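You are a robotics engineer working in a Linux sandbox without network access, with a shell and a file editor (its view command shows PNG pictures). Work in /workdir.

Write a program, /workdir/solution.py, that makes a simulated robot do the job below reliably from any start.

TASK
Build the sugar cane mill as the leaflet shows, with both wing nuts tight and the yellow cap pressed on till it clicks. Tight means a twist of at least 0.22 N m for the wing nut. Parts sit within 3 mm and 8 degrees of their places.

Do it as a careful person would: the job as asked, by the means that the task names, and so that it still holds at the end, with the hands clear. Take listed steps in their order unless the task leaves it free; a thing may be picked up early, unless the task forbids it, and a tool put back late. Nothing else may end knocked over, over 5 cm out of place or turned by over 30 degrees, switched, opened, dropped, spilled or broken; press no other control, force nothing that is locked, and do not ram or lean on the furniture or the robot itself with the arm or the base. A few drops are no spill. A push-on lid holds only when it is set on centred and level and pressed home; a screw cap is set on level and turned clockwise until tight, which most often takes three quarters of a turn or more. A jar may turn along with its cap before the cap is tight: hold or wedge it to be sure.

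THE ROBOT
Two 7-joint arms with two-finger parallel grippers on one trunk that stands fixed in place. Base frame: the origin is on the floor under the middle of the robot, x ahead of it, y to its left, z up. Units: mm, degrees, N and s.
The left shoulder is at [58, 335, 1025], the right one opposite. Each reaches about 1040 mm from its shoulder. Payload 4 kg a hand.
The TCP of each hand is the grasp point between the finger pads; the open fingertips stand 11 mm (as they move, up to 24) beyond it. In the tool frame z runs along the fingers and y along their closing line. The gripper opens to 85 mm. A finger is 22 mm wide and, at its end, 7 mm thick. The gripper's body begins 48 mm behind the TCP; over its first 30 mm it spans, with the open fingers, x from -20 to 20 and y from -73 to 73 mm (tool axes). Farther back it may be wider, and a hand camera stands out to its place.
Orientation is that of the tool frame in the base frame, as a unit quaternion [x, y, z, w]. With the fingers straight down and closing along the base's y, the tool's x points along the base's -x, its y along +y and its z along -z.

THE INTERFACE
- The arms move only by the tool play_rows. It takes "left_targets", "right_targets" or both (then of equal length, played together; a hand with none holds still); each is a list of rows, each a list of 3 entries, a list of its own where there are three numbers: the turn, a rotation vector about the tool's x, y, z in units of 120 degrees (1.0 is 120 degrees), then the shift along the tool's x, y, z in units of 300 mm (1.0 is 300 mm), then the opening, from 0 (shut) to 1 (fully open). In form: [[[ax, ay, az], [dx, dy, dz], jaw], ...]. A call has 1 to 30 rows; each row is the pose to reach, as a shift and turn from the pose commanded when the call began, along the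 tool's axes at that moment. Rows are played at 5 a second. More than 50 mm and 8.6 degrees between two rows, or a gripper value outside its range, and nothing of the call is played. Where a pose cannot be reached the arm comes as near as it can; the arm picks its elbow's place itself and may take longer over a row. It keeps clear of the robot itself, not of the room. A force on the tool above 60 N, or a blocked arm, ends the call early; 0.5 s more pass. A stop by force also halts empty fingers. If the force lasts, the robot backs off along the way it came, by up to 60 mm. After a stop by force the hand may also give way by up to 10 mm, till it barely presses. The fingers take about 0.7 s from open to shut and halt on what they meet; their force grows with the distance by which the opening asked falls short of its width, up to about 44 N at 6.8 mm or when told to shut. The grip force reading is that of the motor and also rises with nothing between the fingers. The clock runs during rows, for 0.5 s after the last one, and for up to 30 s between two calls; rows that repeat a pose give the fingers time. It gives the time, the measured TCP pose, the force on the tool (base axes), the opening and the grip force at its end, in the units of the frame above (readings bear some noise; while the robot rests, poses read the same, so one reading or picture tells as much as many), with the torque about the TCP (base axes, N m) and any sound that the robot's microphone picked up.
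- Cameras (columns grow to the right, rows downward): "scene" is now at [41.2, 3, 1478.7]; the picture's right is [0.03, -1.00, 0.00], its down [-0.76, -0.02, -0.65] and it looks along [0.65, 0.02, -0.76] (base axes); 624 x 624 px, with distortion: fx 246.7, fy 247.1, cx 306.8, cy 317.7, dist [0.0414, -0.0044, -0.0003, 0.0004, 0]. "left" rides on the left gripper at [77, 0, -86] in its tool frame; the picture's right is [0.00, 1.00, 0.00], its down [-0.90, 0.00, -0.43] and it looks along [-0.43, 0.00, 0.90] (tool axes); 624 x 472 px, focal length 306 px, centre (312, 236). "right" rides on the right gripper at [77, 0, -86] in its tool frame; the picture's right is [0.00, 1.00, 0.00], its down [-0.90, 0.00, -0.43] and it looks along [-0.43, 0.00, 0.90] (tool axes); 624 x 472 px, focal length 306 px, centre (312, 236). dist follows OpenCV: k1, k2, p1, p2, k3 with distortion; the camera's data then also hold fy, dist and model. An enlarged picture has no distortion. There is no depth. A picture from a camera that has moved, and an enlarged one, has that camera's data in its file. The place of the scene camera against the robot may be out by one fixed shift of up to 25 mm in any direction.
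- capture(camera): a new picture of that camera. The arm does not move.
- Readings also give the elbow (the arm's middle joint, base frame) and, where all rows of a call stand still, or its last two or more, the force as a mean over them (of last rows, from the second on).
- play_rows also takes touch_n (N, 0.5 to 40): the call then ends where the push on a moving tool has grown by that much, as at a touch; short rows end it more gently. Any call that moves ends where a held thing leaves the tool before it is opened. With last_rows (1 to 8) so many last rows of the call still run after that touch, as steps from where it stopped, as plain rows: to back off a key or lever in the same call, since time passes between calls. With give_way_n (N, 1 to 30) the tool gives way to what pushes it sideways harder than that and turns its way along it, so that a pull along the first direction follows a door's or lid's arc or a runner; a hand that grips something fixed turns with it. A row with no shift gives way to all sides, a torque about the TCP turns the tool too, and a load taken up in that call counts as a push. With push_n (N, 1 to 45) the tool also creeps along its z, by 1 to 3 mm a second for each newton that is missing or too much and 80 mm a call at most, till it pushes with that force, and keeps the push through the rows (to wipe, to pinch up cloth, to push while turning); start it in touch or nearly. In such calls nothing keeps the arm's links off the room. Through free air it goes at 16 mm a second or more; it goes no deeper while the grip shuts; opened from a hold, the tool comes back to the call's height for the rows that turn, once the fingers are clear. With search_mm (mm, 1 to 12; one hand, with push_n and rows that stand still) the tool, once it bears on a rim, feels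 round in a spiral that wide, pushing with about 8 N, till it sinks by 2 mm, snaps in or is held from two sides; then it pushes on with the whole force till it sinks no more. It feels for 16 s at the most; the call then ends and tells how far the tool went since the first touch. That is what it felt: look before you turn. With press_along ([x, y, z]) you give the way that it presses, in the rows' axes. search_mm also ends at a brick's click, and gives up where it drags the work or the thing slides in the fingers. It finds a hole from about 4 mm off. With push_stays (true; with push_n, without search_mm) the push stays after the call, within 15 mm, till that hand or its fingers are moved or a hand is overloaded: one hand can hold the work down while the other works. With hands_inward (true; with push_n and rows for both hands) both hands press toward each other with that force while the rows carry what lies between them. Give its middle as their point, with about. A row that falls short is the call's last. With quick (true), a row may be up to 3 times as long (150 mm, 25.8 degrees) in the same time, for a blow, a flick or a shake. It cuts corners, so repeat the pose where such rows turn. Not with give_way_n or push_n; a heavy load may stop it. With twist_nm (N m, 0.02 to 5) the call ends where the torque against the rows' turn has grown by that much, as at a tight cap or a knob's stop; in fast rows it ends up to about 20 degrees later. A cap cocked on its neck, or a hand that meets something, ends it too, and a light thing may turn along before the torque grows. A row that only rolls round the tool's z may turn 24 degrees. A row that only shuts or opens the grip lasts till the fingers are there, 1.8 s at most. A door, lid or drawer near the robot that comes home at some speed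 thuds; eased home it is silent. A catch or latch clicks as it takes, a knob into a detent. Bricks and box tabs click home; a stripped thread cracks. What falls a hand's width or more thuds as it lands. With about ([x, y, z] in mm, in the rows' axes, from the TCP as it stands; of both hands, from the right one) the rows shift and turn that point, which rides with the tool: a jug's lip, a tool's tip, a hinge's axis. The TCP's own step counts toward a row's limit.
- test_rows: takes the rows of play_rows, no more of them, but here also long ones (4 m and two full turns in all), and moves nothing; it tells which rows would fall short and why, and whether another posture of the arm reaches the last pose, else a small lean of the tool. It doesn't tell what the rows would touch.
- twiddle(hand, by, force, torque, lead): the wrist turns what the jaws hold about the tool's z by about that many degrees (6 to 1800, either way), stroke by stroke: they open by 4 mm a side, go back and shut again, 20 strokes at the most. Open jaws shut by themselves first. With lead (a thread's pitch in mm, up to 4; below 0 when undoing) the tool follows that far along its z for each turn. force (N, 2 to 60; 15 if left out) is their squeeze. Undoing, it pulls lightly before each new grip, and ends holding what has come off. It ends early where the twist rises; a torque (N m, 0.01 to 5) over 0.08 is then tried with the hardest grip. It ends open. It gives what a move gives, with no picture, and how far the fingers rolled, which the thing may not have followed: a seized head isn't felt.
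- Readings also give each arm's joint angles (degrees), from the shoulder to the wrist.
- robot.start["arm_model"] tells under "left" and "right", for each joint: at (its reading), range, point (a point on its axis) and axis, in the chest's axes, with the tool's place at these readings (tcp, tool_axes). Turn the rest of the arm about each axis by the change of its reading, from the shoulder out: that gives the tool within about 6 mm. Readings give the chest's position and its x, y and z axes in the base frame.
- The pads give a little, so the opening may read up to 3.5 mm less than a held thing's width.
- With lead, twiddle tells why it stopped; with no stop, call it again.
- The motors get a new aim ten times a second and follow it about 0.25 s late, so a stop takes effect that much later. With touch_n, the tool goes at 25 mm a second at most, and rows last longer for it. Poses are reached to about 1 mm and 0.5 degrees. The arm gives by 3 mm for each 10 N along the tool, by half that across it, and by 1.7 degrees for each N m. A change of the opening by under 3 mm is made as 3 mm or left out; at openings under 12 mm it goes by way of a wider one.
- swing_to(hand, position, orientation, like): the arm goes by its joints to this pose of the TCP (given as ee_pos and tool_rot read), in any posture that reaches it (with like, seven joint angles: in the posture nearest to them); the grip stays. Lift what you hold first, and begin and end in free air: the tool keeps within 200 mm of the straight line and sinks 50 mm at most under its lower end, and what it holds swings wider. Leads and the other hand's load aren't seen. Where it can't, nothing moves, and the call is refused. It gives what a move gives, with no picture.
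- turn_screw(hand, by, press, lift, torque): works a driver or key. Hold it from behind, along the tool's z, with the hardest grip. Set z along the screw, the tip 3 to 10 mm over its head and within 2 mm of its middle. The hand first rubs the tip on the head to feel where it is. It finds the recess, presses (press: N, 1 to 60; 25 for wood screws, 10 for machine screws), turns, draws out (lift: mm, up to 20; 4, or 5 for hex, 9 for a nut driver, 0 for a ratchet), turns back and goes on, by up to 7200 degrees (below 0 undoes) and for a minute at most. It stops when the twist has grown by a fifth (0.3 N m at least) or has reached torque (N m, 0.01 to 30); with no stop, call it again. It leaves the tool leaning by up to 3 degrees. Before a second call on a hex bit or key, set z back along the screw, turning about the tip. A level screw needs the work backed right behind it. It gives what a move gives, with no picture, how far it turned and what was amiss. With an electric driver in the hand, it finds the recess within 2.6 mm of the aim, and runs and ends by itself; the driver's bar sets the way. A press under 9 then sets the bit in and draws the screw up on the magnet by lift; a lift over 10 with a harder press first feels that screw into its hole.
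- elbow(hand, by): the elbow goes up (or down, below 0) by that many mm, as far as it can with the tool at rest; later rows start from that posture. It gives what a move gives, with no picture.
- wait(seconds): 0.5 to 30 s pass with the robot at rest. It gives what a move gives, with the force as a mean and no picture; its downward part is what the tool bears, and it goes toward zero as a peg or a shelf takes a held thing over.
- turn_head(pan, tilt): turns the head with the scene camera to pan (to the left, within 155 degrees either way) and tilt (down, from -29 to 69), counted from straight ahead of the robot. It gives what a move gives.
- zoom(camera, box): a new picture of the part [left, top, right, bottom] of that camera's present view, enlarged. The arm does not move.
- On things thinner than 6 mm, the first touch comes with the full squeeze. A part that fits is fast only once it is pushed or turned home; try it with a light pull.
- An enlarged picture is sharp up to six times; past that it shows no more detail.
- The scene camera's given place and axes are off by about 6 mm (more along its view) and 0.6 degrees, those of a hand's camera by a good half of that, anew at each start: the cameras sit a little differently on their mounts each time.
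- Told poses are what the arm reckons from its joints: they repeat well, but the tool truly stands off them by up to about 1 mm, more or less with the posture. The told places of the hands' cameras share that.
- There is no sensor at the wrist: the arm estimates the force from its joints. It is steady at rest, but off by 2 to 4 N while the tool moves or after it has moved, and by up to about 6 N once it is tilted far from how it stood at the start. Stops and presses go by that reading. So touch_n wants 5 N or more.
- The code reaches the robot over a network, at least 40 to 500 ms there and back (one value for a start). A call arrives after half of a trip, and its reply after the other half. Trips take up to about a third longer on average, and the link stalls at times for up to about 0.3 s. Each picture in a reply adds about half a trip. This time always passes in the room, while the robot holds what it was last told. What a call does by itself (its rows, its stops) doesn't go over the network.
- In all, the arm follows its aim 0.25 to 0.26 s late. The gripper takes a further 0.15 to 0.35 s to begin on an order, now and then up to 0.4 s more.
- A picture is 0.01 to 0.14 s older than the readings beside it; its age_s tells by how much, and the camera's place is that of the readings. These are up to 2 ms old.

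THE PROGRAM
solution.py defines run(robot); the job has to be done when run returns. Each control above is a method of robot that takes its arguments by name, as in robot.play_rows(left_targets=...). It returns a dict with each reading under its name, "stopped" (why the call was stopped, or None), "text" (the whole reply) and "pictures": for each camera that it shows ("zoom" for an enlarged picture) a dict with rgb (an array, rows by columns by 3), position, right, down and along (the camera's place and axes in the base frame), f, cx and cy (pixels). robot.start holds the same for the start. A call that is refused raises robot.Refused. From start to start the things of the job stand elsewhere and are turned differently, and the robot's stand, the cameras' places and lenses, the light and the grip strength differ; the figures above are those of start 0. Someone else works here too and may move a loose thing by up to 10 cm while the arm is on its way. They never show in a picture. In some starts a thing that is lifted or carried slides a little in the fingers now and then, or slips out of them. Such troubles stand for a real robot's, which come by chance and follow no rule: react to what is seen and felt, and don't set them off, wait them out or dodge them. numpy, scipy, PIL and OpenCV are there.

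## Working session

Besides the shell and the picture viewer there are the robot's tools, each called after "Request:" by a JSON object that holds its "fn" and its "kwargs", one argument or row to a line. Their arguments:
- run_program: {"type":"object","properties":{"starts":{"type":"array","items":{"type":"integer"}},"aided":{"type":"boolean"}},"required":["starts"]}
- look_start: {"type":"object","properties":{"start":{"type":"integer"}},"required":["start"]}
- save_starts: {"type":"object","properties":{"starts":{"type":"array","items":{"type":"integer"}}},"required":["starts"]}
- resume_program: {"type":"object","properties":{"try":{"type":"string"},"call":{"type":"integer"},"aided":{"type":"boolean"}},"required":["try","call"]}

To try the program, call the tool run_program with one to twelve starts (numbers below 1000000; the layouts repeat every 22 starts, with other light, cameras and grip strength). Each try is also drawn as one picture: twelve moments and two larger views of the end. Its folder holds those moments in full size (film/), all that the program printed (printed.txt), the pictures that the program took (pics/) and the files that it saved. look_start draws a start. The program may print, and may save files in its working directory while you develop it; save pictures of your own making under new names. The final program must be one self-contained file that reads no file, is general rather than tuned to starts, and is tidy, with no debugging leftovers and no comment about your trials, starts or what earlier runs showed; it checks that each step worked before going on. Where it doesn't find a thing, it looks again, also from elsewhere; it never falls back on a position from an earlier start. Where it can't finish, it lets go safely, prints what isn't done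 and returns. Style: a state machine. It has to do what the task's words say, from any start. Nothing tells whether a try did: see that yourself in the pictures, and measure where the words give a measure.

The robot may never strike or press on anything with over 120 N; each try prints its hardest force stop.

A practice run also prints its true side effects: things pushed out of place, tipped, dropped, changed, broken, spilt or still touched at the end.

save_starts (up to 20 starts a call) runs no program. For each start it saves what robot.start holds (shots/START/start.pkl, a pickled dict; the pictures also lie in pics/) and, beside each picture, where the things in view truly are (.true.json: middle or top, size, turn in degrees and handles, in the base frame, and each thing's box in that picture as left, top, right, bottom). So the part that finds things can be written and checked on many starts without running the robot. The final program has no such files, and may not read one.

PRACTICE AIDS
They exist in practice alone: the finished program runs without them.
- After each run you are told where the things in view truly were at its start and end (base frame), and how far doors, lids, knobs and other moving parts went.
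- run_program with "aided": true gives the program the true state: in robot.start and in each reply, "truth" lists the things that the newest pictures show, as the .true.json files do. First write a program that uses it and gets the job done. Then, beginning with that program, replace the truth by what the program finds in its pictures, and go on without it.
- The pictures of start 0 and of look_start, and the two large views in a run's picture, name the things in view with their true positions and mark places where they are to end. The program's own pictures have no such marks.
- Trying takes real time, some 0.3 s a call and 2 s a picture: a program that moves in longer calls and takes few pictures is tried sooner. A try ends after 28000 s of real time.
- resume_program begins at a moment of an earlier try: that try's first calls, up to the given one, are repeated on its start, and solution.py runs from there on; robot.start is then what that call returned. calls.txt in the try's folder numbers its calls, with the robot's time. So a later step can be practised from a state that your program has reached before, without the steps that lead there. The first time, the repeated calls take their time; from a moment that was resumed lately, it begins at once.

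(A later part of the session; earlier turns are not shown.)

```bash
cd /workdir && cat src/c_vision.py src/d_colour.py
```

```text
# ------------------------------------------------------------------ pictures and edge fits

class View:
    """A picture with its camera.  `mount` corrects the told place of the camera, in the camera's frame."""

    def __init__(self, picture, mount=np.eye(4)):
        self.rgb = np.ascontiguousarray(picture["rgb"], np.uint8)
        axes = np.array([picture["right"], picture["down"], picture["along"]], float).T
        self.told = pose(picture["position"], Rotation.from_matrix(axes).as_matrix())
        self.pose = self.told @ mount
        self.focal = np.array([picture["f"], picture.get("fy", picture["f"])], float)
        self.centre = np.array([picture["cx"], picture["cy"]], float) - 0.5
        self.distortion = None if picture.get("dist") is None else np.array(picture["dist"], float)
        self.size = np.array(self.rgb.shape[1::-1])
        self.log = np.log(self.rgb.astype(np.float32) + 24)
        self.blockers, self.tool = [], None
        self._maps = None

    @property
    def pixels(self):
        return np.stack(np.meshgrid(*map(np.arange, self.size)), -1)

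    @property
    def eye(self):
        return self.pose[:3, 3]

    def project(self, points):
        local = (np.asarray(points, float) - self.eye) @ self.pose[:3, :3]
        xy = local[..., :2] / np.maximum(local[..., 2:], 1.0)
        if self.distortion is not None:
            r2 = np.minimum(np.sum(xy ** 2, -1, keepdims=True), 4.0)
            xy = xy * (1 + self.distortion[0] * r2 + self.distortion[1] * r2 ** 2)
        return xy * self.focal + self.centre

    def ground(self, pixels, z):
        """Where the rays of these pixels meet the level z."""
        xy = straight = (np.asarray(pixels, float) - self.centre) / self.focal
        if self.distortion is not None:
            for _ in range(6):
                r2 = np.sum(xy ** 2, -1, keepdims=True)
                xy = straight / (1 + self.distortion[0] * r2 + self.distortion[1] * r2 ** 2)
        rays = np.concatenate([xy, np.ones_like(xy[..., :1])], -1) @ self.pose[:3, :3].T
        return self.eye + rays * (z - self.eye[2]) / np.minimum(rays[..., 2:], -1e-3)

    def shows(self, pixels, border=3):
        return np.all((pixels >= border) & (pixels <= self.size - 1 - border), -1)

    def scale(self, point):
        """Pixels per mm at that point."""
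        return self.focal[0] / max((point - self.eye) @ self.pose[:3, 2], 1.0)

    def unhidden(self, points, others=()):
        free = np.ones(len(points), bool)
        for shape, place in list(self.blockers) + list(others):
            back = inv(place)
            eye, local = apply(back, self.eye), apply(back, points)
            for solid in shape.solids:
                free[free] = solid.chord(eye, local[free], 0.4) < 1.2
        return free

    def edges(self, shape, place, others=(), most=900):
        """The visible edge points of a placed shape, in the shape's frame."""
        points, tangents = shape.edges_from(apply(inv(place), self.eye))
        keep = np.flatnonzero(self.shows(self.project(apply(place, points))))
        keep = keep[self.unhidden(apply(place, points[keep]), others)]
        if len(keep) > most:
            keep = keep[np.linspace(0, len(keep) - 1, most).astype(int)]
        return points[keep], tangents[keep]

    def noise(self):
        return self.edge_maps()[1]

    def edge_maps(self):
        """For a weak and a strong threshold and for 8 directions: the distance to the nearest edge."""
        if self._maps is None:
            smooth = cv2.GaussianBlur(self.log, (0, 0), 1.0)
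            gx = cv2.Sobel(smooth, cv2.CV_32F, 1, 0, scale=1 / 8)
            gy = cv2.Sobel(smooth, cv2.CV_32F, 0, 1, scale=1 / 8)
            xx, xy, yy = (gx * gx).mean(2), (gx * gy).mean(2), (gy * gy).mean(2)
            angle = 0.5 * np.arctan2(2 * xy, xx - yy)
            strength = np.sqrt(0.5 * (xx + yy + np.hypot(xx - yy, 2 * xy)))
            floor = max(float(np.percentile(strength, 35)), 0.0025)
            gain = 100 * np.minimum(strength / floor, 300)
            thin = cv2.Canny((gain * np.cos(angle)).astype(np.int16), (gain * np.sin(angle)).astype(np.int16),
                             300, 300, L2gradient=True) > 0
            maps = np.empty((2, 8) + thin.shape, np.float32)
            for way in range(8):
                aligned = thin & (np.abs(wrap(np.degrees(angle) - 22.5 * way, 180)) < 22.5)
                for level, least in enumerate((3, 9)):
                    gaps = np.uint8(~(aligned & (strength > least * floor)))
                    maps[level, way] = cv2.distanceTransform(gaps, cv2.DIST_L2, 3)
            self._maps = maps, floor
        return self._maps

    def normals(self, points, tangents):
        pixels = self.project(points)
        along = self.project(points + 0.1 * tangents) - pixels
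        along /= np.maximum(np.linalg.norm(along, axis=-1, keepdims=True), 1e-9)
        return pixels, along[..., ::-1] * [1, -1]

    def steps_across(self, pixels, normals, reach):
        """The edges on each normal within `reach` pixels: their offsets, and weights from 0 to 1."""
        span = np.arange(-reach - 3, reach + 4, dtype=np.float32)
        profile = 0
        for side in (-1.5, 0.0, 1.5):
            middle = pixels + side * normals[:, ::-1] * [1, -1]
            grid = (middle[:, None] + span[None, :, None] * normals[:, None]).astype(np.float32)
            profile = profile + cv2.remap(self.log, grid, None, cv2.INTER_CUBIC, borderMode=cv2.BORDER_REPLICATE)
        slope = np.sqrt(np.mean(gaussian_filter1d(profile / 3, 0.9, axis=1, order=1) ** 2, 2))
        left, mid, right = slope[:, 2:-4], slope[:, 3:-3], slope[:, 4:-2]
        offsets = span[3:-3] + np.clip(0.5 * (right - left) / np.maximum(2 * mid - left - right, 1e-9), -1, 1)
        weights = mid ** 2 / (mid ** 2 + (3.5 * self.noise()) ** 2)
        return offsets, np.where((mid > left) & (mid >= right), weights, 0)


class Fit:
    """A fitted pose; `score` is the share of the model's visible edges that the pictures bear out."""

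    def __init__(self, place, score, count):
        self.pose, self.score, self.count = place, score, count

    @property
    def evidence(self):
        """Ranks different shapes: edges that are there count for a fit, and missing ones against it."""
        return (self.score - 0.45) * self.count


def moved(place, frame, twist):
    return frame @ from_twist(twist) @ inv(frame) @ place


def search(views, shape, place, spread, frame=None, others=(), keep=1):
    """A wide search round `place`: `spread` bounds the six shifts and turns in `frame`.  Gives the best poses."""
    frame = pose(place[:3, 3]) if frame is None else frame
    spread = np.array(spread, float)
    data = []
    for view in views:
        points, tangents = view.edges(shape, place, others, 260)
        if len(points):
            local = inv(frame) @ place
            data.append((view, apply(local, points), tangents @ local[:3, :3].T, view.scale(frame[:3, 3])))
    if not data:
        return [place]

    def scores(twists, blur):
        spin = frame[:3, :3] @ Rotation.from_rotvec(twists[:, 3:], degrees=True).as_matrix()
        total = 0
        for view, points, tangents, scale in data:
            world = points @ spin.transpose(0, 2, 1) + apply(frame, twists[:, :3])[:, None]
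            pixels, normals = view.normals(world, tangents @ spin.transpose(0, 2, 1))
            way = np.rint(np.arctan2(normals[..., 1], normals[..., 0]) * 8 / np.pi).astype(int) % 8
            u, v = np.moveaxis(np.clip(np.rint(pixels).astype(int), 0, view.size - 1), -1, 0)
            gaps = view.edge_maps()[0][:, way, v, u] / max(blur * scale, 1.0)
            total = total + np.sum(np.mean(1 / (1 + gaps ** 2), 0) * view.shows(pixels, 0), 1)
        return total

    random = np.random.default_rng(0)
    radius = np.median(np.linalg.norm(data[0][1], axis=1))
    per_mm = np.r_[np.ones(3), np.full(3, 57.3 / radius)]
    twists = random.uniform(-1, 1, (2500, 6)) * spread
    twists[0] = 0
    blur = np.clip(np.max(spread / per_mm) / 5, 0.5, 3.0)
    for _ in range(5):
        seeds = []
        for twist in twists[np.argsort(-scores(twists, blur))[:200]]:
            if len(seeds) < 10 and all(np.max(np.abs(twist - seed) / per_mm) > 0.7 * blur for seed in seeds):
                seeds.append(twist)
        jitter = random.normal(size=(len(seeds), 60, 6)) * np.minimum(0.7 * blur * per_mm, spread / 2)
        jitter[:, 0] = 0
        twists = np.clip((np.array(seeds)[:, None] + jitter).reshape(-1, 6), -spread, spread)
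        blur = max(0.65 * blur, 0.25)
    return [moved(place, frame, seed) for seed in seeds[:keep]]


def refine(views, shape, place, sigma, frame=None, others=(), prior=None, reach=0.8):
    """Pulls the shape's edges onto the nearest edges of the pictures; `sigma` ties it to the pose `prior`."""
    prior = place if prior is None else prior
    frame = pose(prior[:3, 3]) if frame is None else frame
    stiffness = np.diag(1 / np.maximum(sigma, 1e-3) ** 2)
    twist = to_twist(inv(frame) @ place @ inv(prior) @ frame)
    support = np.zeros(0)
    for width in (reach, reach / 2, reach / 4, 0.0):
        place = moved(prior, frame, twist)
        found = []
        for view in views:
            points, tangents = view.edges(shape, place, others)
            if len(points) < 5:
                continue
            pixels, normals = view.normals(apply(place, points), tangents @ place[:3, :3].T)
            scale = view.scale(apply(place, points).mean(0))
            blur = max(width * scale, 0.1 * scale, 0.8)
            offsets, weights = view.steps_across(pixels, normals, int(3 * blur) + 2)
            slopes = np.stack([
                np.sum((view.project(apply(moved(prior, frame, twist + 0.01 * d), points)) - pixels) * normals, 1) / 0.01
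                for d in np.eye(6)], 1)
            found.append((offsets, weights, slopes, blur, scale))
        if not found:
            return Fit(place, 0.0, 0)
        step = np.zeros(6)
        for _ in range(5):
            lhs, rhs, support = stiffness.copy(), -stiffness @ twist, []
            for offsets, weights, slopes, blur, scale in found:
                miss = offsets - (slopes @ step)[:, None]
                likely = weights * np.exp(-0.5 * (miss / blur) ** 2)
                best = np.arange(len(miss)), likely.argmax(1)
                trust = likely[best] * min(1.0, 40 / len(miss)) / (0.5 * blur) ** 2
                lhs += slopes.T @ (slopes * trust[:, None])
                rhs += slopes.T @ (trust * offsets[best])
                support.append((weights * np.exp(-0.5 * (miss / max(1.2, 0.2 * scale)) ** 2)).max(1))
            step = np.linalg.solve(lhs, rhs)
        twist, support = twist + step, np.concatenate(support)
    return Fit(moved(prior, frame, twist), float(support.mean()), len(support))


def locate(views, shape, place, spread, frame=None, others=()):
    """The pose within about `spread` of `place` that fits the pictures best."""
    frame = pose(place[:3, 3]) if frame is None else frame
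    seeds = search(views, shape, place, spread, frame, others, keep=3)
    fits = [refine(views, shape, seed, spread, frame, others, place) for seed in seeds]
    return max(fits, key=lambda fit: fit.score)


# ------------------------------------------------------------------ colours and outlines

COLOURS = ("green", "red", "black", "wood", "brass")
PLAIN = len(COLOURS) + 1
UNSEEN = 0.45


def ramp(value, low, high):
    return np.clip((value - low) / (high - low), 0, 1)


def colour_maps(view, background):
    """For each colour, how much each pixel has it; the `background` pixels are mostly the neutral table."""
    light = np.log(cv2.GaussianBlur(view.rgb.astype(np.float32), (0, 0), 0.7) + 6)
    neutral = np.median(light[background if background.sum() > 500 else np.ones_like(background)], 0)
    red, green, blue = np.moveaxis(light - neutral, -1, 0)
    warm, yellow = red - green, green - blue
    maps = {"green": ramp(-warm, 0.1, 0.24) * ramp(yellow, -0.08, 0.0),
            "red": ramp(warm, 0.3, 0.55) * ramp(warm - 2.5 * yellow, 0.1, 0.35),
            "brass": ramp(yellow, 0.22, 0.42) * ramp(yellow - 1.5 * warm, -0.02, 0.16) * ramp(warm, -0.1, -0.02),
            "black": ramp(-red, 0.4, 0.75) * ramp(-yellow, -0.1, -0.03) * ramp(-np.abs(warm), -0.22, -0.14)}
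    maps["wood"] = ramp(warm, 0.1, 0.21) * ramp(yellow, 0.04, 0.12) * (1 - maps["brass"]) * (1 - maps["red"])
    return {colour: np.float32(values) for colour, values in maps.items()}


def paint(view, shape, place, canvas=None, origin=0):
    """Draws a placed shape, each body with the number of its colour."""
    canvas = np.zeros(view.size[::-1], np.uint8) if canvas is None else canvas
    bodies = [(apply(place, solid.points), solid.colour) for solid in shape.solids]
    for points, colour in sorted(bodies, key=lambda body: -np.linalg.norm(body[0].mean(0) - view.eye)):
        if np.max((points - view.eye) @ view.pose[:3, 2]) > 10:
            outline = cv2.convexHull(np.int32(16 * np.clip(view.project(points) - origin, -8000, 8000)))
            cv2.fillConvexPoly(canvas, outline, COLOURS.index(colour) + 1 if colour else PLAIN, shift=4)
    return canvas


def widened(mask, pixels):
    size = 2 * max(1, int(round(pixels))) + 1
    return cv2.dilate(np.uint8(mask), cv2.getStructuringElement(cv2.MORPH_ELLIPSE, (size, size))) > 0


def window(image, low, high):
    """A part of a colour map, which may reach over its border."""
    size = tuple(int(n) for n in high - low)
    return cv2.warpAffine(image, np.c_[np.eye(2), -low], size, flags=cv2.INTER_NEAREST, borderValue=UNSEEN)


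def slide(view, maps, kind, place, reach):
    """Slides the kind's coloured outline over the maps by up to `reach` mm: the best match (0 to 1) and its pose."""
    middle = apply(place, kind.middle)
    scale = view.scale(middle)
    pixels = view.project(apply(place, kind.hull.points))
    fringe, steps = max(2.0, 3 * scale), int(reach * scale) + 1
    low, high = np.int32(pixels.min(0) - fringe - 2), np.int32(pixels.max(0) + fringe + 3)
    if np.max(high - low) > 3 * view.size[0]:
        return 0.0, place
    labels = paint(view, kind.shape, place, np.zeros((high - low)[::-1], np.uint8), low)
    response, total = 0.0, 0.0
    for number, colour in enumerate(COLOURS, 1):
        inside = labels == number
        if inside.any():
            outside = widened(inside, fringe) & ~inside
            template = inside / inside.sum() - 0.8 * outside / outside.sum()
            part = window(maps[colour], low - steps, high + steps)
            response = response + np.sqrt(inside.sum()) * cv2.matchTemplate(part, np.float32(template), cv2.TM_CCORR)
            total += np.sqrt(inside.sum())
    if not total:
        return 0.0, place
    _, best, _, at = cv2.minMaxLoc(response)
    there = view.ground(view.project(middle) + np.array(at) - steps, middle[2])
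    return best / total, pose(there - middle) @ place


def spun(kind, place, angle):
    """The pose turned about the vertical through the thing's middle."""
    return moved(place, pose(apply(place, kind.middle)), np.array([0, 0, 0, 0, 0, angle], float))


def match(view, maps, kind, rest, pixel, level, reach):
    """The best matches of a kind that rests so on that level, near a pixel: one for each way round that it may lie."""
    middle = apply(rest, kind.middle)
    place = pose(view.ground(pixel, level + middle[2]) - middle) @ rest
    upright = abs(rest[2, 2]) > 0.99
    period = kind.outline if upright else 360
    step = min(30.0, 900 / kind.radius, period / 3 or 1)

    def best_of(place, angles, reach):
        return max((slide(view, maps, kind, spun(kind, place, angle), reach) for angle in angles), key=lambda m: m[0])

    best = best_of(place, np.arange(0, period or 1, step), reach)
    while period and best[0] > 0.2 and step * kind.radius > 100:
        step /= 2
        best = best_of(best[1], (-step, 0, step), 8)
    others = [180] if not upright else np.arange(period, kind.period, period) if period else []
    return [best] + [best_of(best[1], [angle], reach) for angle in others]


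def blobs(view, values, level, least):
    """The patches of a colour map with at least that area in square mm: their middle pixels and areas, largest first."""
    _, _, stats, middles = cv2.connectedComponentsWithStats(np.uint8(values > 0.5))
    found = [(pixel, area / view.scale(view.ground(pixel, level)) ** 2)
             for pixel, area in zip(middles[1:], stats[1:, cv2.CC_STAT_AREA]) if area >= 12]
    return sorted((blob for blob in found if blob[1] >= least), key=lambda blob: -blob[1])
```

```bash
cd /workdir && cat src/e_motion.py src/f_bench.py
```

```text
# ------------------------------------------------------------------ arms and cameras

UPPER_ARM, FOREARM, WRIST_TO_TCP = 420.8, 314.3, 309.5


class Trouble(Exception):
    """A step did not work."""


class Dropped(Trouble):
    """The held part has left the fingers."""


def eased(a, b, step):
    """Rows from pose a to pose b that speed up to `step` mm a row and slow down again."""
    distance, angle = apart(a, b)
    length = max(distance, 6.0 * angle)
    for count in itertools.count(1):
        strides = np.minimum(step, 9.0 * np.minimum(np.arange(count) + 1, count - np.arange(count)))
        if strides.sum() >= length:
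            return [between(a, b, share) for share in np.cumsum(strides) / strides.sum()]


def zoom_box(view, points):
    """The box, in the picture's proportions, that holds these points."""
    pixels = np.clip(view.project(points), 0, view.size)
    share = np.clip(np.max(np.ptp(pixels, axis=0) / view.size), 1 / 6, 1)
    low = np.clip((pixels.min(0) + pixels.max(0) - share * view.size) / 2, 0, (1 - share) * view.size)
    return [float(edge) for edge in np.r_[low, low + share * view.size].round(2)]


class Arm:
    """One arm with its gripper and camera.  `readings` is the newest reply, shared by both arms."""

    def __init__(self, robot, side, readings):
        self.robot, self.side, self.readings = robot, side, readings
        self.sign = 1 if side == "left" else -1
        self.shoulder = np.array(readings["chest position"]) + [60.0, 329.3 * self.sign, 0.0]
        self.frame = View(readings["pictures"][side])
        self.mount = np.eye(4)
        self.asked = FULL_OPENING
        self.parked = False

    def read(self, name):
        return np.array(self.readings[f"{self.side}_{name}"], float)

    @property
    def pose(self):
        return pose(self.read("ee_pos"), Rotation.from_quat(self.read("tool_rot")).as_matrix())

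    @property
    def opening(self):
        return float(self.read("grip_width"))

    def call(self, name, **arguments):
        try:
            reply = getattr(self.robot, name)(**arguments)
        except self.robot.Refused as refusal:
            raise Trouble(f"{name} was refused: {refusal}") from None
        self.readings.update(reply)
        return reply

    # Kinematics, with the elbow as high as it goes.

    def posture(self, tool):
        """The seven joint angles for a tool pose, and the distance from shoulder to wrist."""
        x, y, z = tool[:3, 3] - WRIST_TO_TCP * tool[:3, 2] - self.shoulder
        span = math.hypot(x, y, z)
        bend = math.acos(min(1, max(-1, (span ** 2 - UPPER_ARM ** 2 - FOREARM ** 2) / (2 * UPPER_ARM * FOREARM))))
        lift = math.acos(z / span) - math.atan2(FOREARM * math.sin(bend), UPPER_ARM + FOREARM * math.cos(bend))
        pan, lift, bend = math.degrees(math.atan2(y, x)), math.degrees(lift), math.degrees(bend)
        m = (turn("z", pan) @ turn("y", lift + bend))[:3, :3].T @ tool[:3, :3]
        twist, flex, roll = np.degrees([math.atan2(m[1, 2], m[0, 2]), math.acos(min(1, max(-1, m[2, 2]))),
                                        math.atan2(-m[2, 1], m[2, 0])])
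        return np.array([-self.sign * pan, lift, 0, bend, self.sign * twist, flex, self.sign * roll]), span

    def strain(self, tool):
        """How awkward a tool pose is: 0 when easy, infinite when out of reach."""
        joints, span = self.posture(tool)
        twist, flex, roll = np.abs(joints[4:])
        if not (275 < span < 729 and 9 < flex < 112 and twist < 110 and roll < 165 and joints[1] > -35):
            return np.inf
        return ((max(span - 675, 0) / 28) ** 2 + (max(350 - span, 0) / 50) ** 2 + (max(30 - flex, 0) / 14) ** 2
                + (max(flex - 95, 0) / 12) ** 2 + (twist / 80) ** 2 + (roll / 125) ** 4)

    def heading(self, tool):
        """The tool's turn about the vertical, counted so that the wrist need not pass its stop."""
        outward = bearing(tool[:3, 3] - self.shoulder)
        return outward + wrap(yaw_of(tool @ turn("x", 180)) - outward)

    def blend(self, a, b, share):
        """A pose on the way from a to b."""
        first, last = self.heading(a), self.heading(b)
        lean = between(turn("z", -first) @ a, turn("z", -last) @ b, share)
        spin = turn("z", first + share * (last - first))
        return pose(a[:3, 3] + share * (b[:3, 3] - a[:3, 3]), (spin @ lean)[:3, :3])

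    # Moves.

    def play(self, poses, opening=None, **options):
        """Plays these tool poses as rows.  Gives the last reply."""
        self.parked = False
        self.asked = self.asked if opening is None else float(np.clip(opening, 0, FULL_OPENING))
        for first in range(0, len(poses), 30):
            back = inv(self.pose)
            twists = [to_twist(back @ tool) for tool in poses[first:first + 30]]
            rows = [[(t[3:] / 120).tolist(), (t[:3] / 300).tolist(), self.asked / FULL_OPENING] for t in twists]
            reply = self.call("play_rows", **{f"{self.side}_targets": rows}, **options)
            if "left the tool" in (reply["stopped"] or ""):
                raise Dropped(reply["stopped"])
            if reply["stopped"]:
                break
        return reply

    def run(self, poses, opening=None):
        """Plays rows through free air."""
        reply = self.play(poses, opening)
        if reply["stopped"] or apart(self.pose, poses[-1])[0] > 15:
            raise Trouble(f"the {self.side} arm did not get there: {reply['stopped']}")

    def glide(self, *goals, opening=None, step=36.0):
        stops = (self.pose,) + goals
        self.run([row for a, b in zip(stops, stops[1:]) for row in eased(a, b, step)], opening)

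    def feel(self, goal, force, step=4.0):
        """Moves slowly until the push on the tool has grown by that force; tells whether it did."""
        start = self.pose
        distance, angle = apart(start, goal)
        count = int(max(distance / step, angle / 3)) + 1
        return bool(self.play([between(start, goal, (k + 1) / count) for k in range(count)], touch_n=force)["stopped"])

    def jaws(self, opening):
        self.play([self.pose], opening)

    def swing(self, tool):
        self.call("swing_to", hand=self.side, position=tool[:3, 3].tolist(), like=self.posture(tool)[0].tolist(),
                  orientation=Rotation.from_matrix(tool[:3, :3]).as_quat().tolist())

    def raise_elbow(self):
        """Brings the elbow back up, and so away from the wall and the other arm."""
        highest = self.shoulder[2] + UPPER_ARM * np.cos(np.radians(self.posture(self.pose)[0][1]))
        sag = highest - self.read("elbow")[2]
        if sag > 16:
            self.call("elbow", hand=self.side, by=float(sag))

    # The hand's camera.

    def bodies(self):
        """What this arm hides from other cameras."""
        tool, links = self.pose, Shape(1.0)
        joints = self.shoulder, self.read("elbow"), apply(tool, [0, 0, -WRIST_TO_TCP])
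        for a, b in zip(joints, joints[1:]):
            links.block(np.vstack([end + corners(-55, 55, -55, 55, -55, 55) for end in (a, b)]))
        return [(links, np.eye(4)), (WRIST, tool), (finger_shape(round(self.opening)), tool)]

    def look(self, points=None):
        """A picture of the whole view, or enlarged round these points.  Its `tool` is the hand's pose in it."""
        if points is None:
            picture = self.call("capture", camera=self.side)["pictures"][self.side]
        else:
            self.frame.pose = self.pose @ CAMERA_MOUNT @ self.mount
            picture = self.call("zoom", camera=self.side, box=zoom_box(self.frame, points))["pictures"]["zoom"]
        view = View(picture, self.mount)
        view.tool = view.told @ inv(CAMERA_MOUNT)
        view.blockers = [(finger_shape(round(self.opening)), view.tool), (PALM, view.tool)]
        return view

    def calibrate(self):
        """Finds from the finger pads how the camera sits on the hand."""
        for opening in (40.0, 55.0, 30.0):
            self.jaws(opening)
            half, tip = self.opening / 2 + 16, fingertip(self.opening)
            view = self.look(apply(self.pose, corners(-13, 13, -half, half, tip - 43, tip + 9)))
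            view.pose, view.blockers = CAMERA_MOUNT, []
            fit = locate([view], pad_shape(self.opening), np.eye(4), [8, 8, 10, 0.8, 0.8, 0.8], CAMERA_MOUNT)
            if fit.score > 0.72:
                self.mount = inv(fit.pose @ CAMERA_MOUNT) @ CAMERA_MOUNT
                return
        raise Trouble(f"the {self.side} camera does not show its fingers clearly")


class Head:
    """The scene camera."""

    def __init__(self, arms, readings):
        self.arms, self.mount = arms, np.eye(4)
        self.frame = View(readings["pictures"]["scene"])

    def face(self, pan, tilt):
        self.arms[0].call("turn_head", pan=float(pan), tilt=float(tilt))
        self.frame = self.look()

    def look(self, points=None):
        if points is None:
            picture = self.arms[0].call("capture", camera="scene")["pictures"]["scene"]
        else:
            self.frame.pose = self.frame.told @ self.mount
            picture = self.arms[0].call("zoom", camera="scene", box=zoom_box(self.frame, points))["pictures"]["zoom"]
        view = View(picture, self.mount)
        view.blockers = [body for arm in self.arms for body in arm.bodies()]
        return view


# ------------------------------------------------------------------ free space

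BENCH = rectangle(-210, 480, -596, 596)
ROOM = (corners(-800, 700, -900, -592, 0, 3000), corners(440, 700, -900, 1100, 0, 3000),
        corners(-210, 440, 620, 1100, 0, 60), corners(130, 440, 700, 1100, 0, 280))


class Relief:
    """How high things stand at each spot round the mill."""

    CORNER, EXTENT = np.array([-800.0, -900.0]), np.array([1500, 2000])

    def __init__(self, mill, bodies):
        self.back, self.maps = inv(mill), {}
        self.bodies = sorted([apply(self.back, body) for body in bodies] + list(ROOM), key=lambda p: p[:, 2].max())

    def heights(self, margin):
        """The size of a cell, and the map with everything widened by the margin."""
        if margin not in self.maps:
            cell = max(1.0, margin / 4)
            heights = np.full(np.int32(self.EXTENT[::-1] / cell), -DECK, np.float32)
            for points in self.bodies:
                outline = cv2.convexHull(np.int32(16 * (points[:, :2] - self.CORNER) / cell))
                cv2.fillConvexPoly(heights, outline, float(points[:, 2].max()), shift=4)
            size = 2 * int(margin / cell) + 1
            self.maps[margin] = cell, cv2.dilate(heights, cv2.getStructuringElement(cv2.MORPH_ELLIPSE, (size, size)))
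        return self.maps[margin]

    def rise(self, tool, skin, margin=18):
        """How far the skin, in the tool's frame, has to go up to be free; below 0 if it is free already."""
        cell, heights = self.heights(margin)
        points = apply(self.back @ tool, skin)
        column, row = np.clip(np.rint((points[:, :2] - self.CORNER) / cell).astype(int), 0, np.array(heights.shape[::-1]) - 1).T
        return float(np.max(heights[row, column] - points[:, 2]))


def route(arm, relief, skin, start, goal, headroom=16.0):
    """The stops of a way up, over what stands between, and above the goal; None if the arm has no such way."""
    distance = np.linalg.norm((goal - start)[:2, 3])
    swing = max(abs(arm.heading(goal) - arm.heading(start)), apart(start, goal)[1])
    shares = np.linspace(0, 1, int(max(distance / 12, swing / 4)) + 2)
    tools = [arm.blend(start, goal, share) for share in shares]
    rises = np.array([max(relief.rise(tool, skin) + headroom, 0) for tool in tools])
    if rises.max() > 400:
        return None
    for i, j in itertools.combinations(range(len(shares)), 2):
        rises[i:j + 1] = np.maximum(rises[i:j + 1], np.linspace(rises[i], rises[j], j - i + 1))
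    stops = [shift(z=rise) @ tool for tool, rise in zip(tools, rises)]
    return stops if all(np.isfinite(arm.strain(tool)) for tool in stops[int(rises[0] < 5):]) else None


def paced(stops, step):
    """Rows along a chain of close stops, which speed up and slow down at its ends."""
    gaps = [max(distance, 6.0 * angle, 1e-6) for distance, angle in map(apart, stops, stops[1:])]
    marks = np.r_[0, np.cumsum(gaps)]
    rows = []
    for row in eased(np.eye(4), shift(marks[-1]), step):
        k = min(np.searchsorted(marks, row[0, 3], "right"), len(gaps)) - 1
        rows.append(between(stops[k], stops[k + 1], (row[0, 3] - marks[k]) / gaps[k]))
    return rows


# ------------------------------------------------------------------ what stands on the bench

PARTS = (BUSH, LONG_ROLLER, SHORT_ROLLER, GUIDE, BEAM, NUT, GEAR, CRANK, CAP)


class Thing:
    """A thing at its last seen pose; `seat` is its place in the mill once it is mounted."""

    def __init__(self, kind, place):
        self.kind, self.pose, self.seat = kind, place, None

    @property
    def middle(self):
        return apply(self.pose, self.kind.middle)

    @property
    def body(self):
        return self.kind.shape, self.pose


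class Bench:
    """The mill's base, the leaflet, and the things that have been found so far."""

    def __init__(self, mill):
        self.mill, self.fixtures, self.things = mill, [], []

    @property
    def level(self):
        return self.mill[2, 3] - DECK

    def loose(self, kind=None):
        return [thing for thing in self.things if thing.seat is None and kind in (None, thing.kind)]

    def missing(self):
        return [kind for kind in PARTS + (HOLDER,) if sum(thing.kind is kind for thing in self.things) < kind.count]

    def bodies(self, *without):
        return [(BASE.shape, self.mill)] + self.fixtures + [thing.body for thing in self.things if thing not in without]

    def holds(self, points, margin=0.0):
        local = apply(inv(self.mill), points)[..., :2]
        return np.all((local > BENCH.min(0) + margin) & (local < BENCH.max(0) - margin), -1)

    def maps(self, view, bodies):
        """The colour maps of the bench, without these bodies."""
        covered = np.zeros(view.size[::-1], np.uint8)
        for shape, place in list(bodies) + view.blockers:
            paint(view, shape, place, covered)
        covered = widened(covered, 2.5 * view.scale(view.ground(view.size / 2, self.level)))
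        table = self.holds(view.ground(view.pixels, self.level))
        unseen = covered | ~(table | self.holds(view.ground(view.pixels, self.level + 40)))
        return {colour: np.where(unseen, np.float32(UNSEEN), values)
                for colour, values in colour_maps(view, table & ~covered).items()}

    def share_seen(self, view, thing):
        points = apply(thing.pose, thing.kind.skin[::1 + len(thing.kind.skin) // 80])
        return np.mean(view.shows(view.project(points)) & view.unhidden(points, self.bodies(thing)))

    def relief(self, *without, roaming=0):
        """The relief without these things; `roaming` allows for loose ones having strayed that far, and for missing ones."""
        solids = [apply(place, solid.points) for shape, place in self.bodies(*without) for solid in shape.solids]
        for thing in self.loose() if roaming else ():
            if thing not in without:
                points = apply(thing.pose, thing.kind.hull.points)
                solids.append(np.vstack([points + step for step in at_height(circle(roaming, 8), 0)]))
        for kind in self.missing() if roaming else ():
            solids.append(apply(self.mill, at_height(BENCH, kind.height - DECK)))
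        return Relief(self.mill, solids)

    def fit(self, view, kind, place, others, reach):
        """Fits a thing that keeps resting as it does."""
        swing = 2 + 60 * reach / kind.radius
        if kind.outline != kind.period and not kind.outline and place[2, 2] > 0.99:
            swing = kind.period / 2
        return locate([view], kind.shape, place, [reach, reach, 1.0, 0.3, 0.3, swing], pose(apply(place, kind.middle)), others)

    def identify(self, view, maps, pixel, kinds, others, best=60.0):
        """Which of these kinds, in which pose, makes the patch of colour at this pixel; None if none beats `best`."""
        guesses = [(score + 0.1 * (rest[2, 2] > 0.99), kind, place) for kind in kinds for rest in kind.rests
                   for score, place in match(view, maps, kind, rest, pixel, self.level, 0.6 * kind.radius)]
        guesses.sort(key=lambda guess: -guess[0])
        found = None
        for score, kind, place in guesses[:6]:
            if score > max(0.4, guesses[0][0] - 0.25) and self.holds(apply(place, kind.middle)):
                fit = self.fit(view, kind, place, others, 3.0)
                evidence = fit.evidence * (1.25 if place[2, 2] > 0.99 else 1.0)
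                if fit.score > 0.66 and evidence > best:
                    best, found = evidence, Thing(kind, fit.pose)
        return found

    def confirm(self, view, maps, thing):
        """Whether a thing is still where it was; its pose is brought up to date."""
        colour, place = slide(view, maps, thing.kind, thing.pose, 10)
        fit = self.fit(view, thing.kind, place if colour > 0.6 else thing.pose, self.bodies(thing), 3 if colour > 0.6 else 8)
        if fit.score > 0.62:
            thing.pose = fit.pose
        return fit.score > 0.62 or colour > 0.7

    def scan(self, view):
        """Checks the loose things in view, forgets those that have gone, and looks for the missing ones."""
        maps = self.maps(view, self.bodies(*self.loose()))
        for thing in self.loose():
            if self.share_seen(view, thing) > 0.6 and not self.confirm(view, maps, thing):
                self.things.remove(thing)
        for colour in COLOURS:
            tried = []
            while kinds := [kind for kind in self.missing() if kind.colour == colour]:
                maps = self.maps(view, self.bodies())
                least = min(kind.patch for kind in kinds)
                for pixel, _ in blobs(view, maps[colour], self.level + 15, least)[:8]:
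                    if all(np.linalg.norm(pixel - other) > 6 for other in tried):
                        tried.append(pixel)
                        if thing := self.identify(view, maps, pixel, kinds, self.bodies()):
                            self.things.append(thing)
                            break
                else:
                    break
        for holder in self.loose(HOLDER) if GUIDE in self.missing() else ():
            fit = self.fit(view, GUIDE, holder.pose @ HOLDER_SLOT, self.bodies(), 3.0)
            if fit.score > 0.62 and fit.evidence > 40:
                self.things.append(Thing(GUIDE, fit.pose))

    def inspect(self, view, thing):
        """Takes a close look at what a thing is and how it lies.  Gives it, or what it turned out to be; None if unclear."""
        others = self.bodies(thing)
        fit = self.fit(view, thing.kind, thing.pose, others, 2.0)
        alike = [kind for kind in PARTS if kind.colour == thing.kind.colour]
        best = max(fit.evidence * (1.3 if thing.pose[2, 2] > 0.99 else 1.05), 60.0)
        other = self.identify(view, self.maps(view, others), view.project(thing.middle), alike, others, best)
        if other:
            self.things[self.things.index(thing)] = other
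            return other
        thing.pose = fit.pose
        return thing if fit.score > 0.55 else None
```

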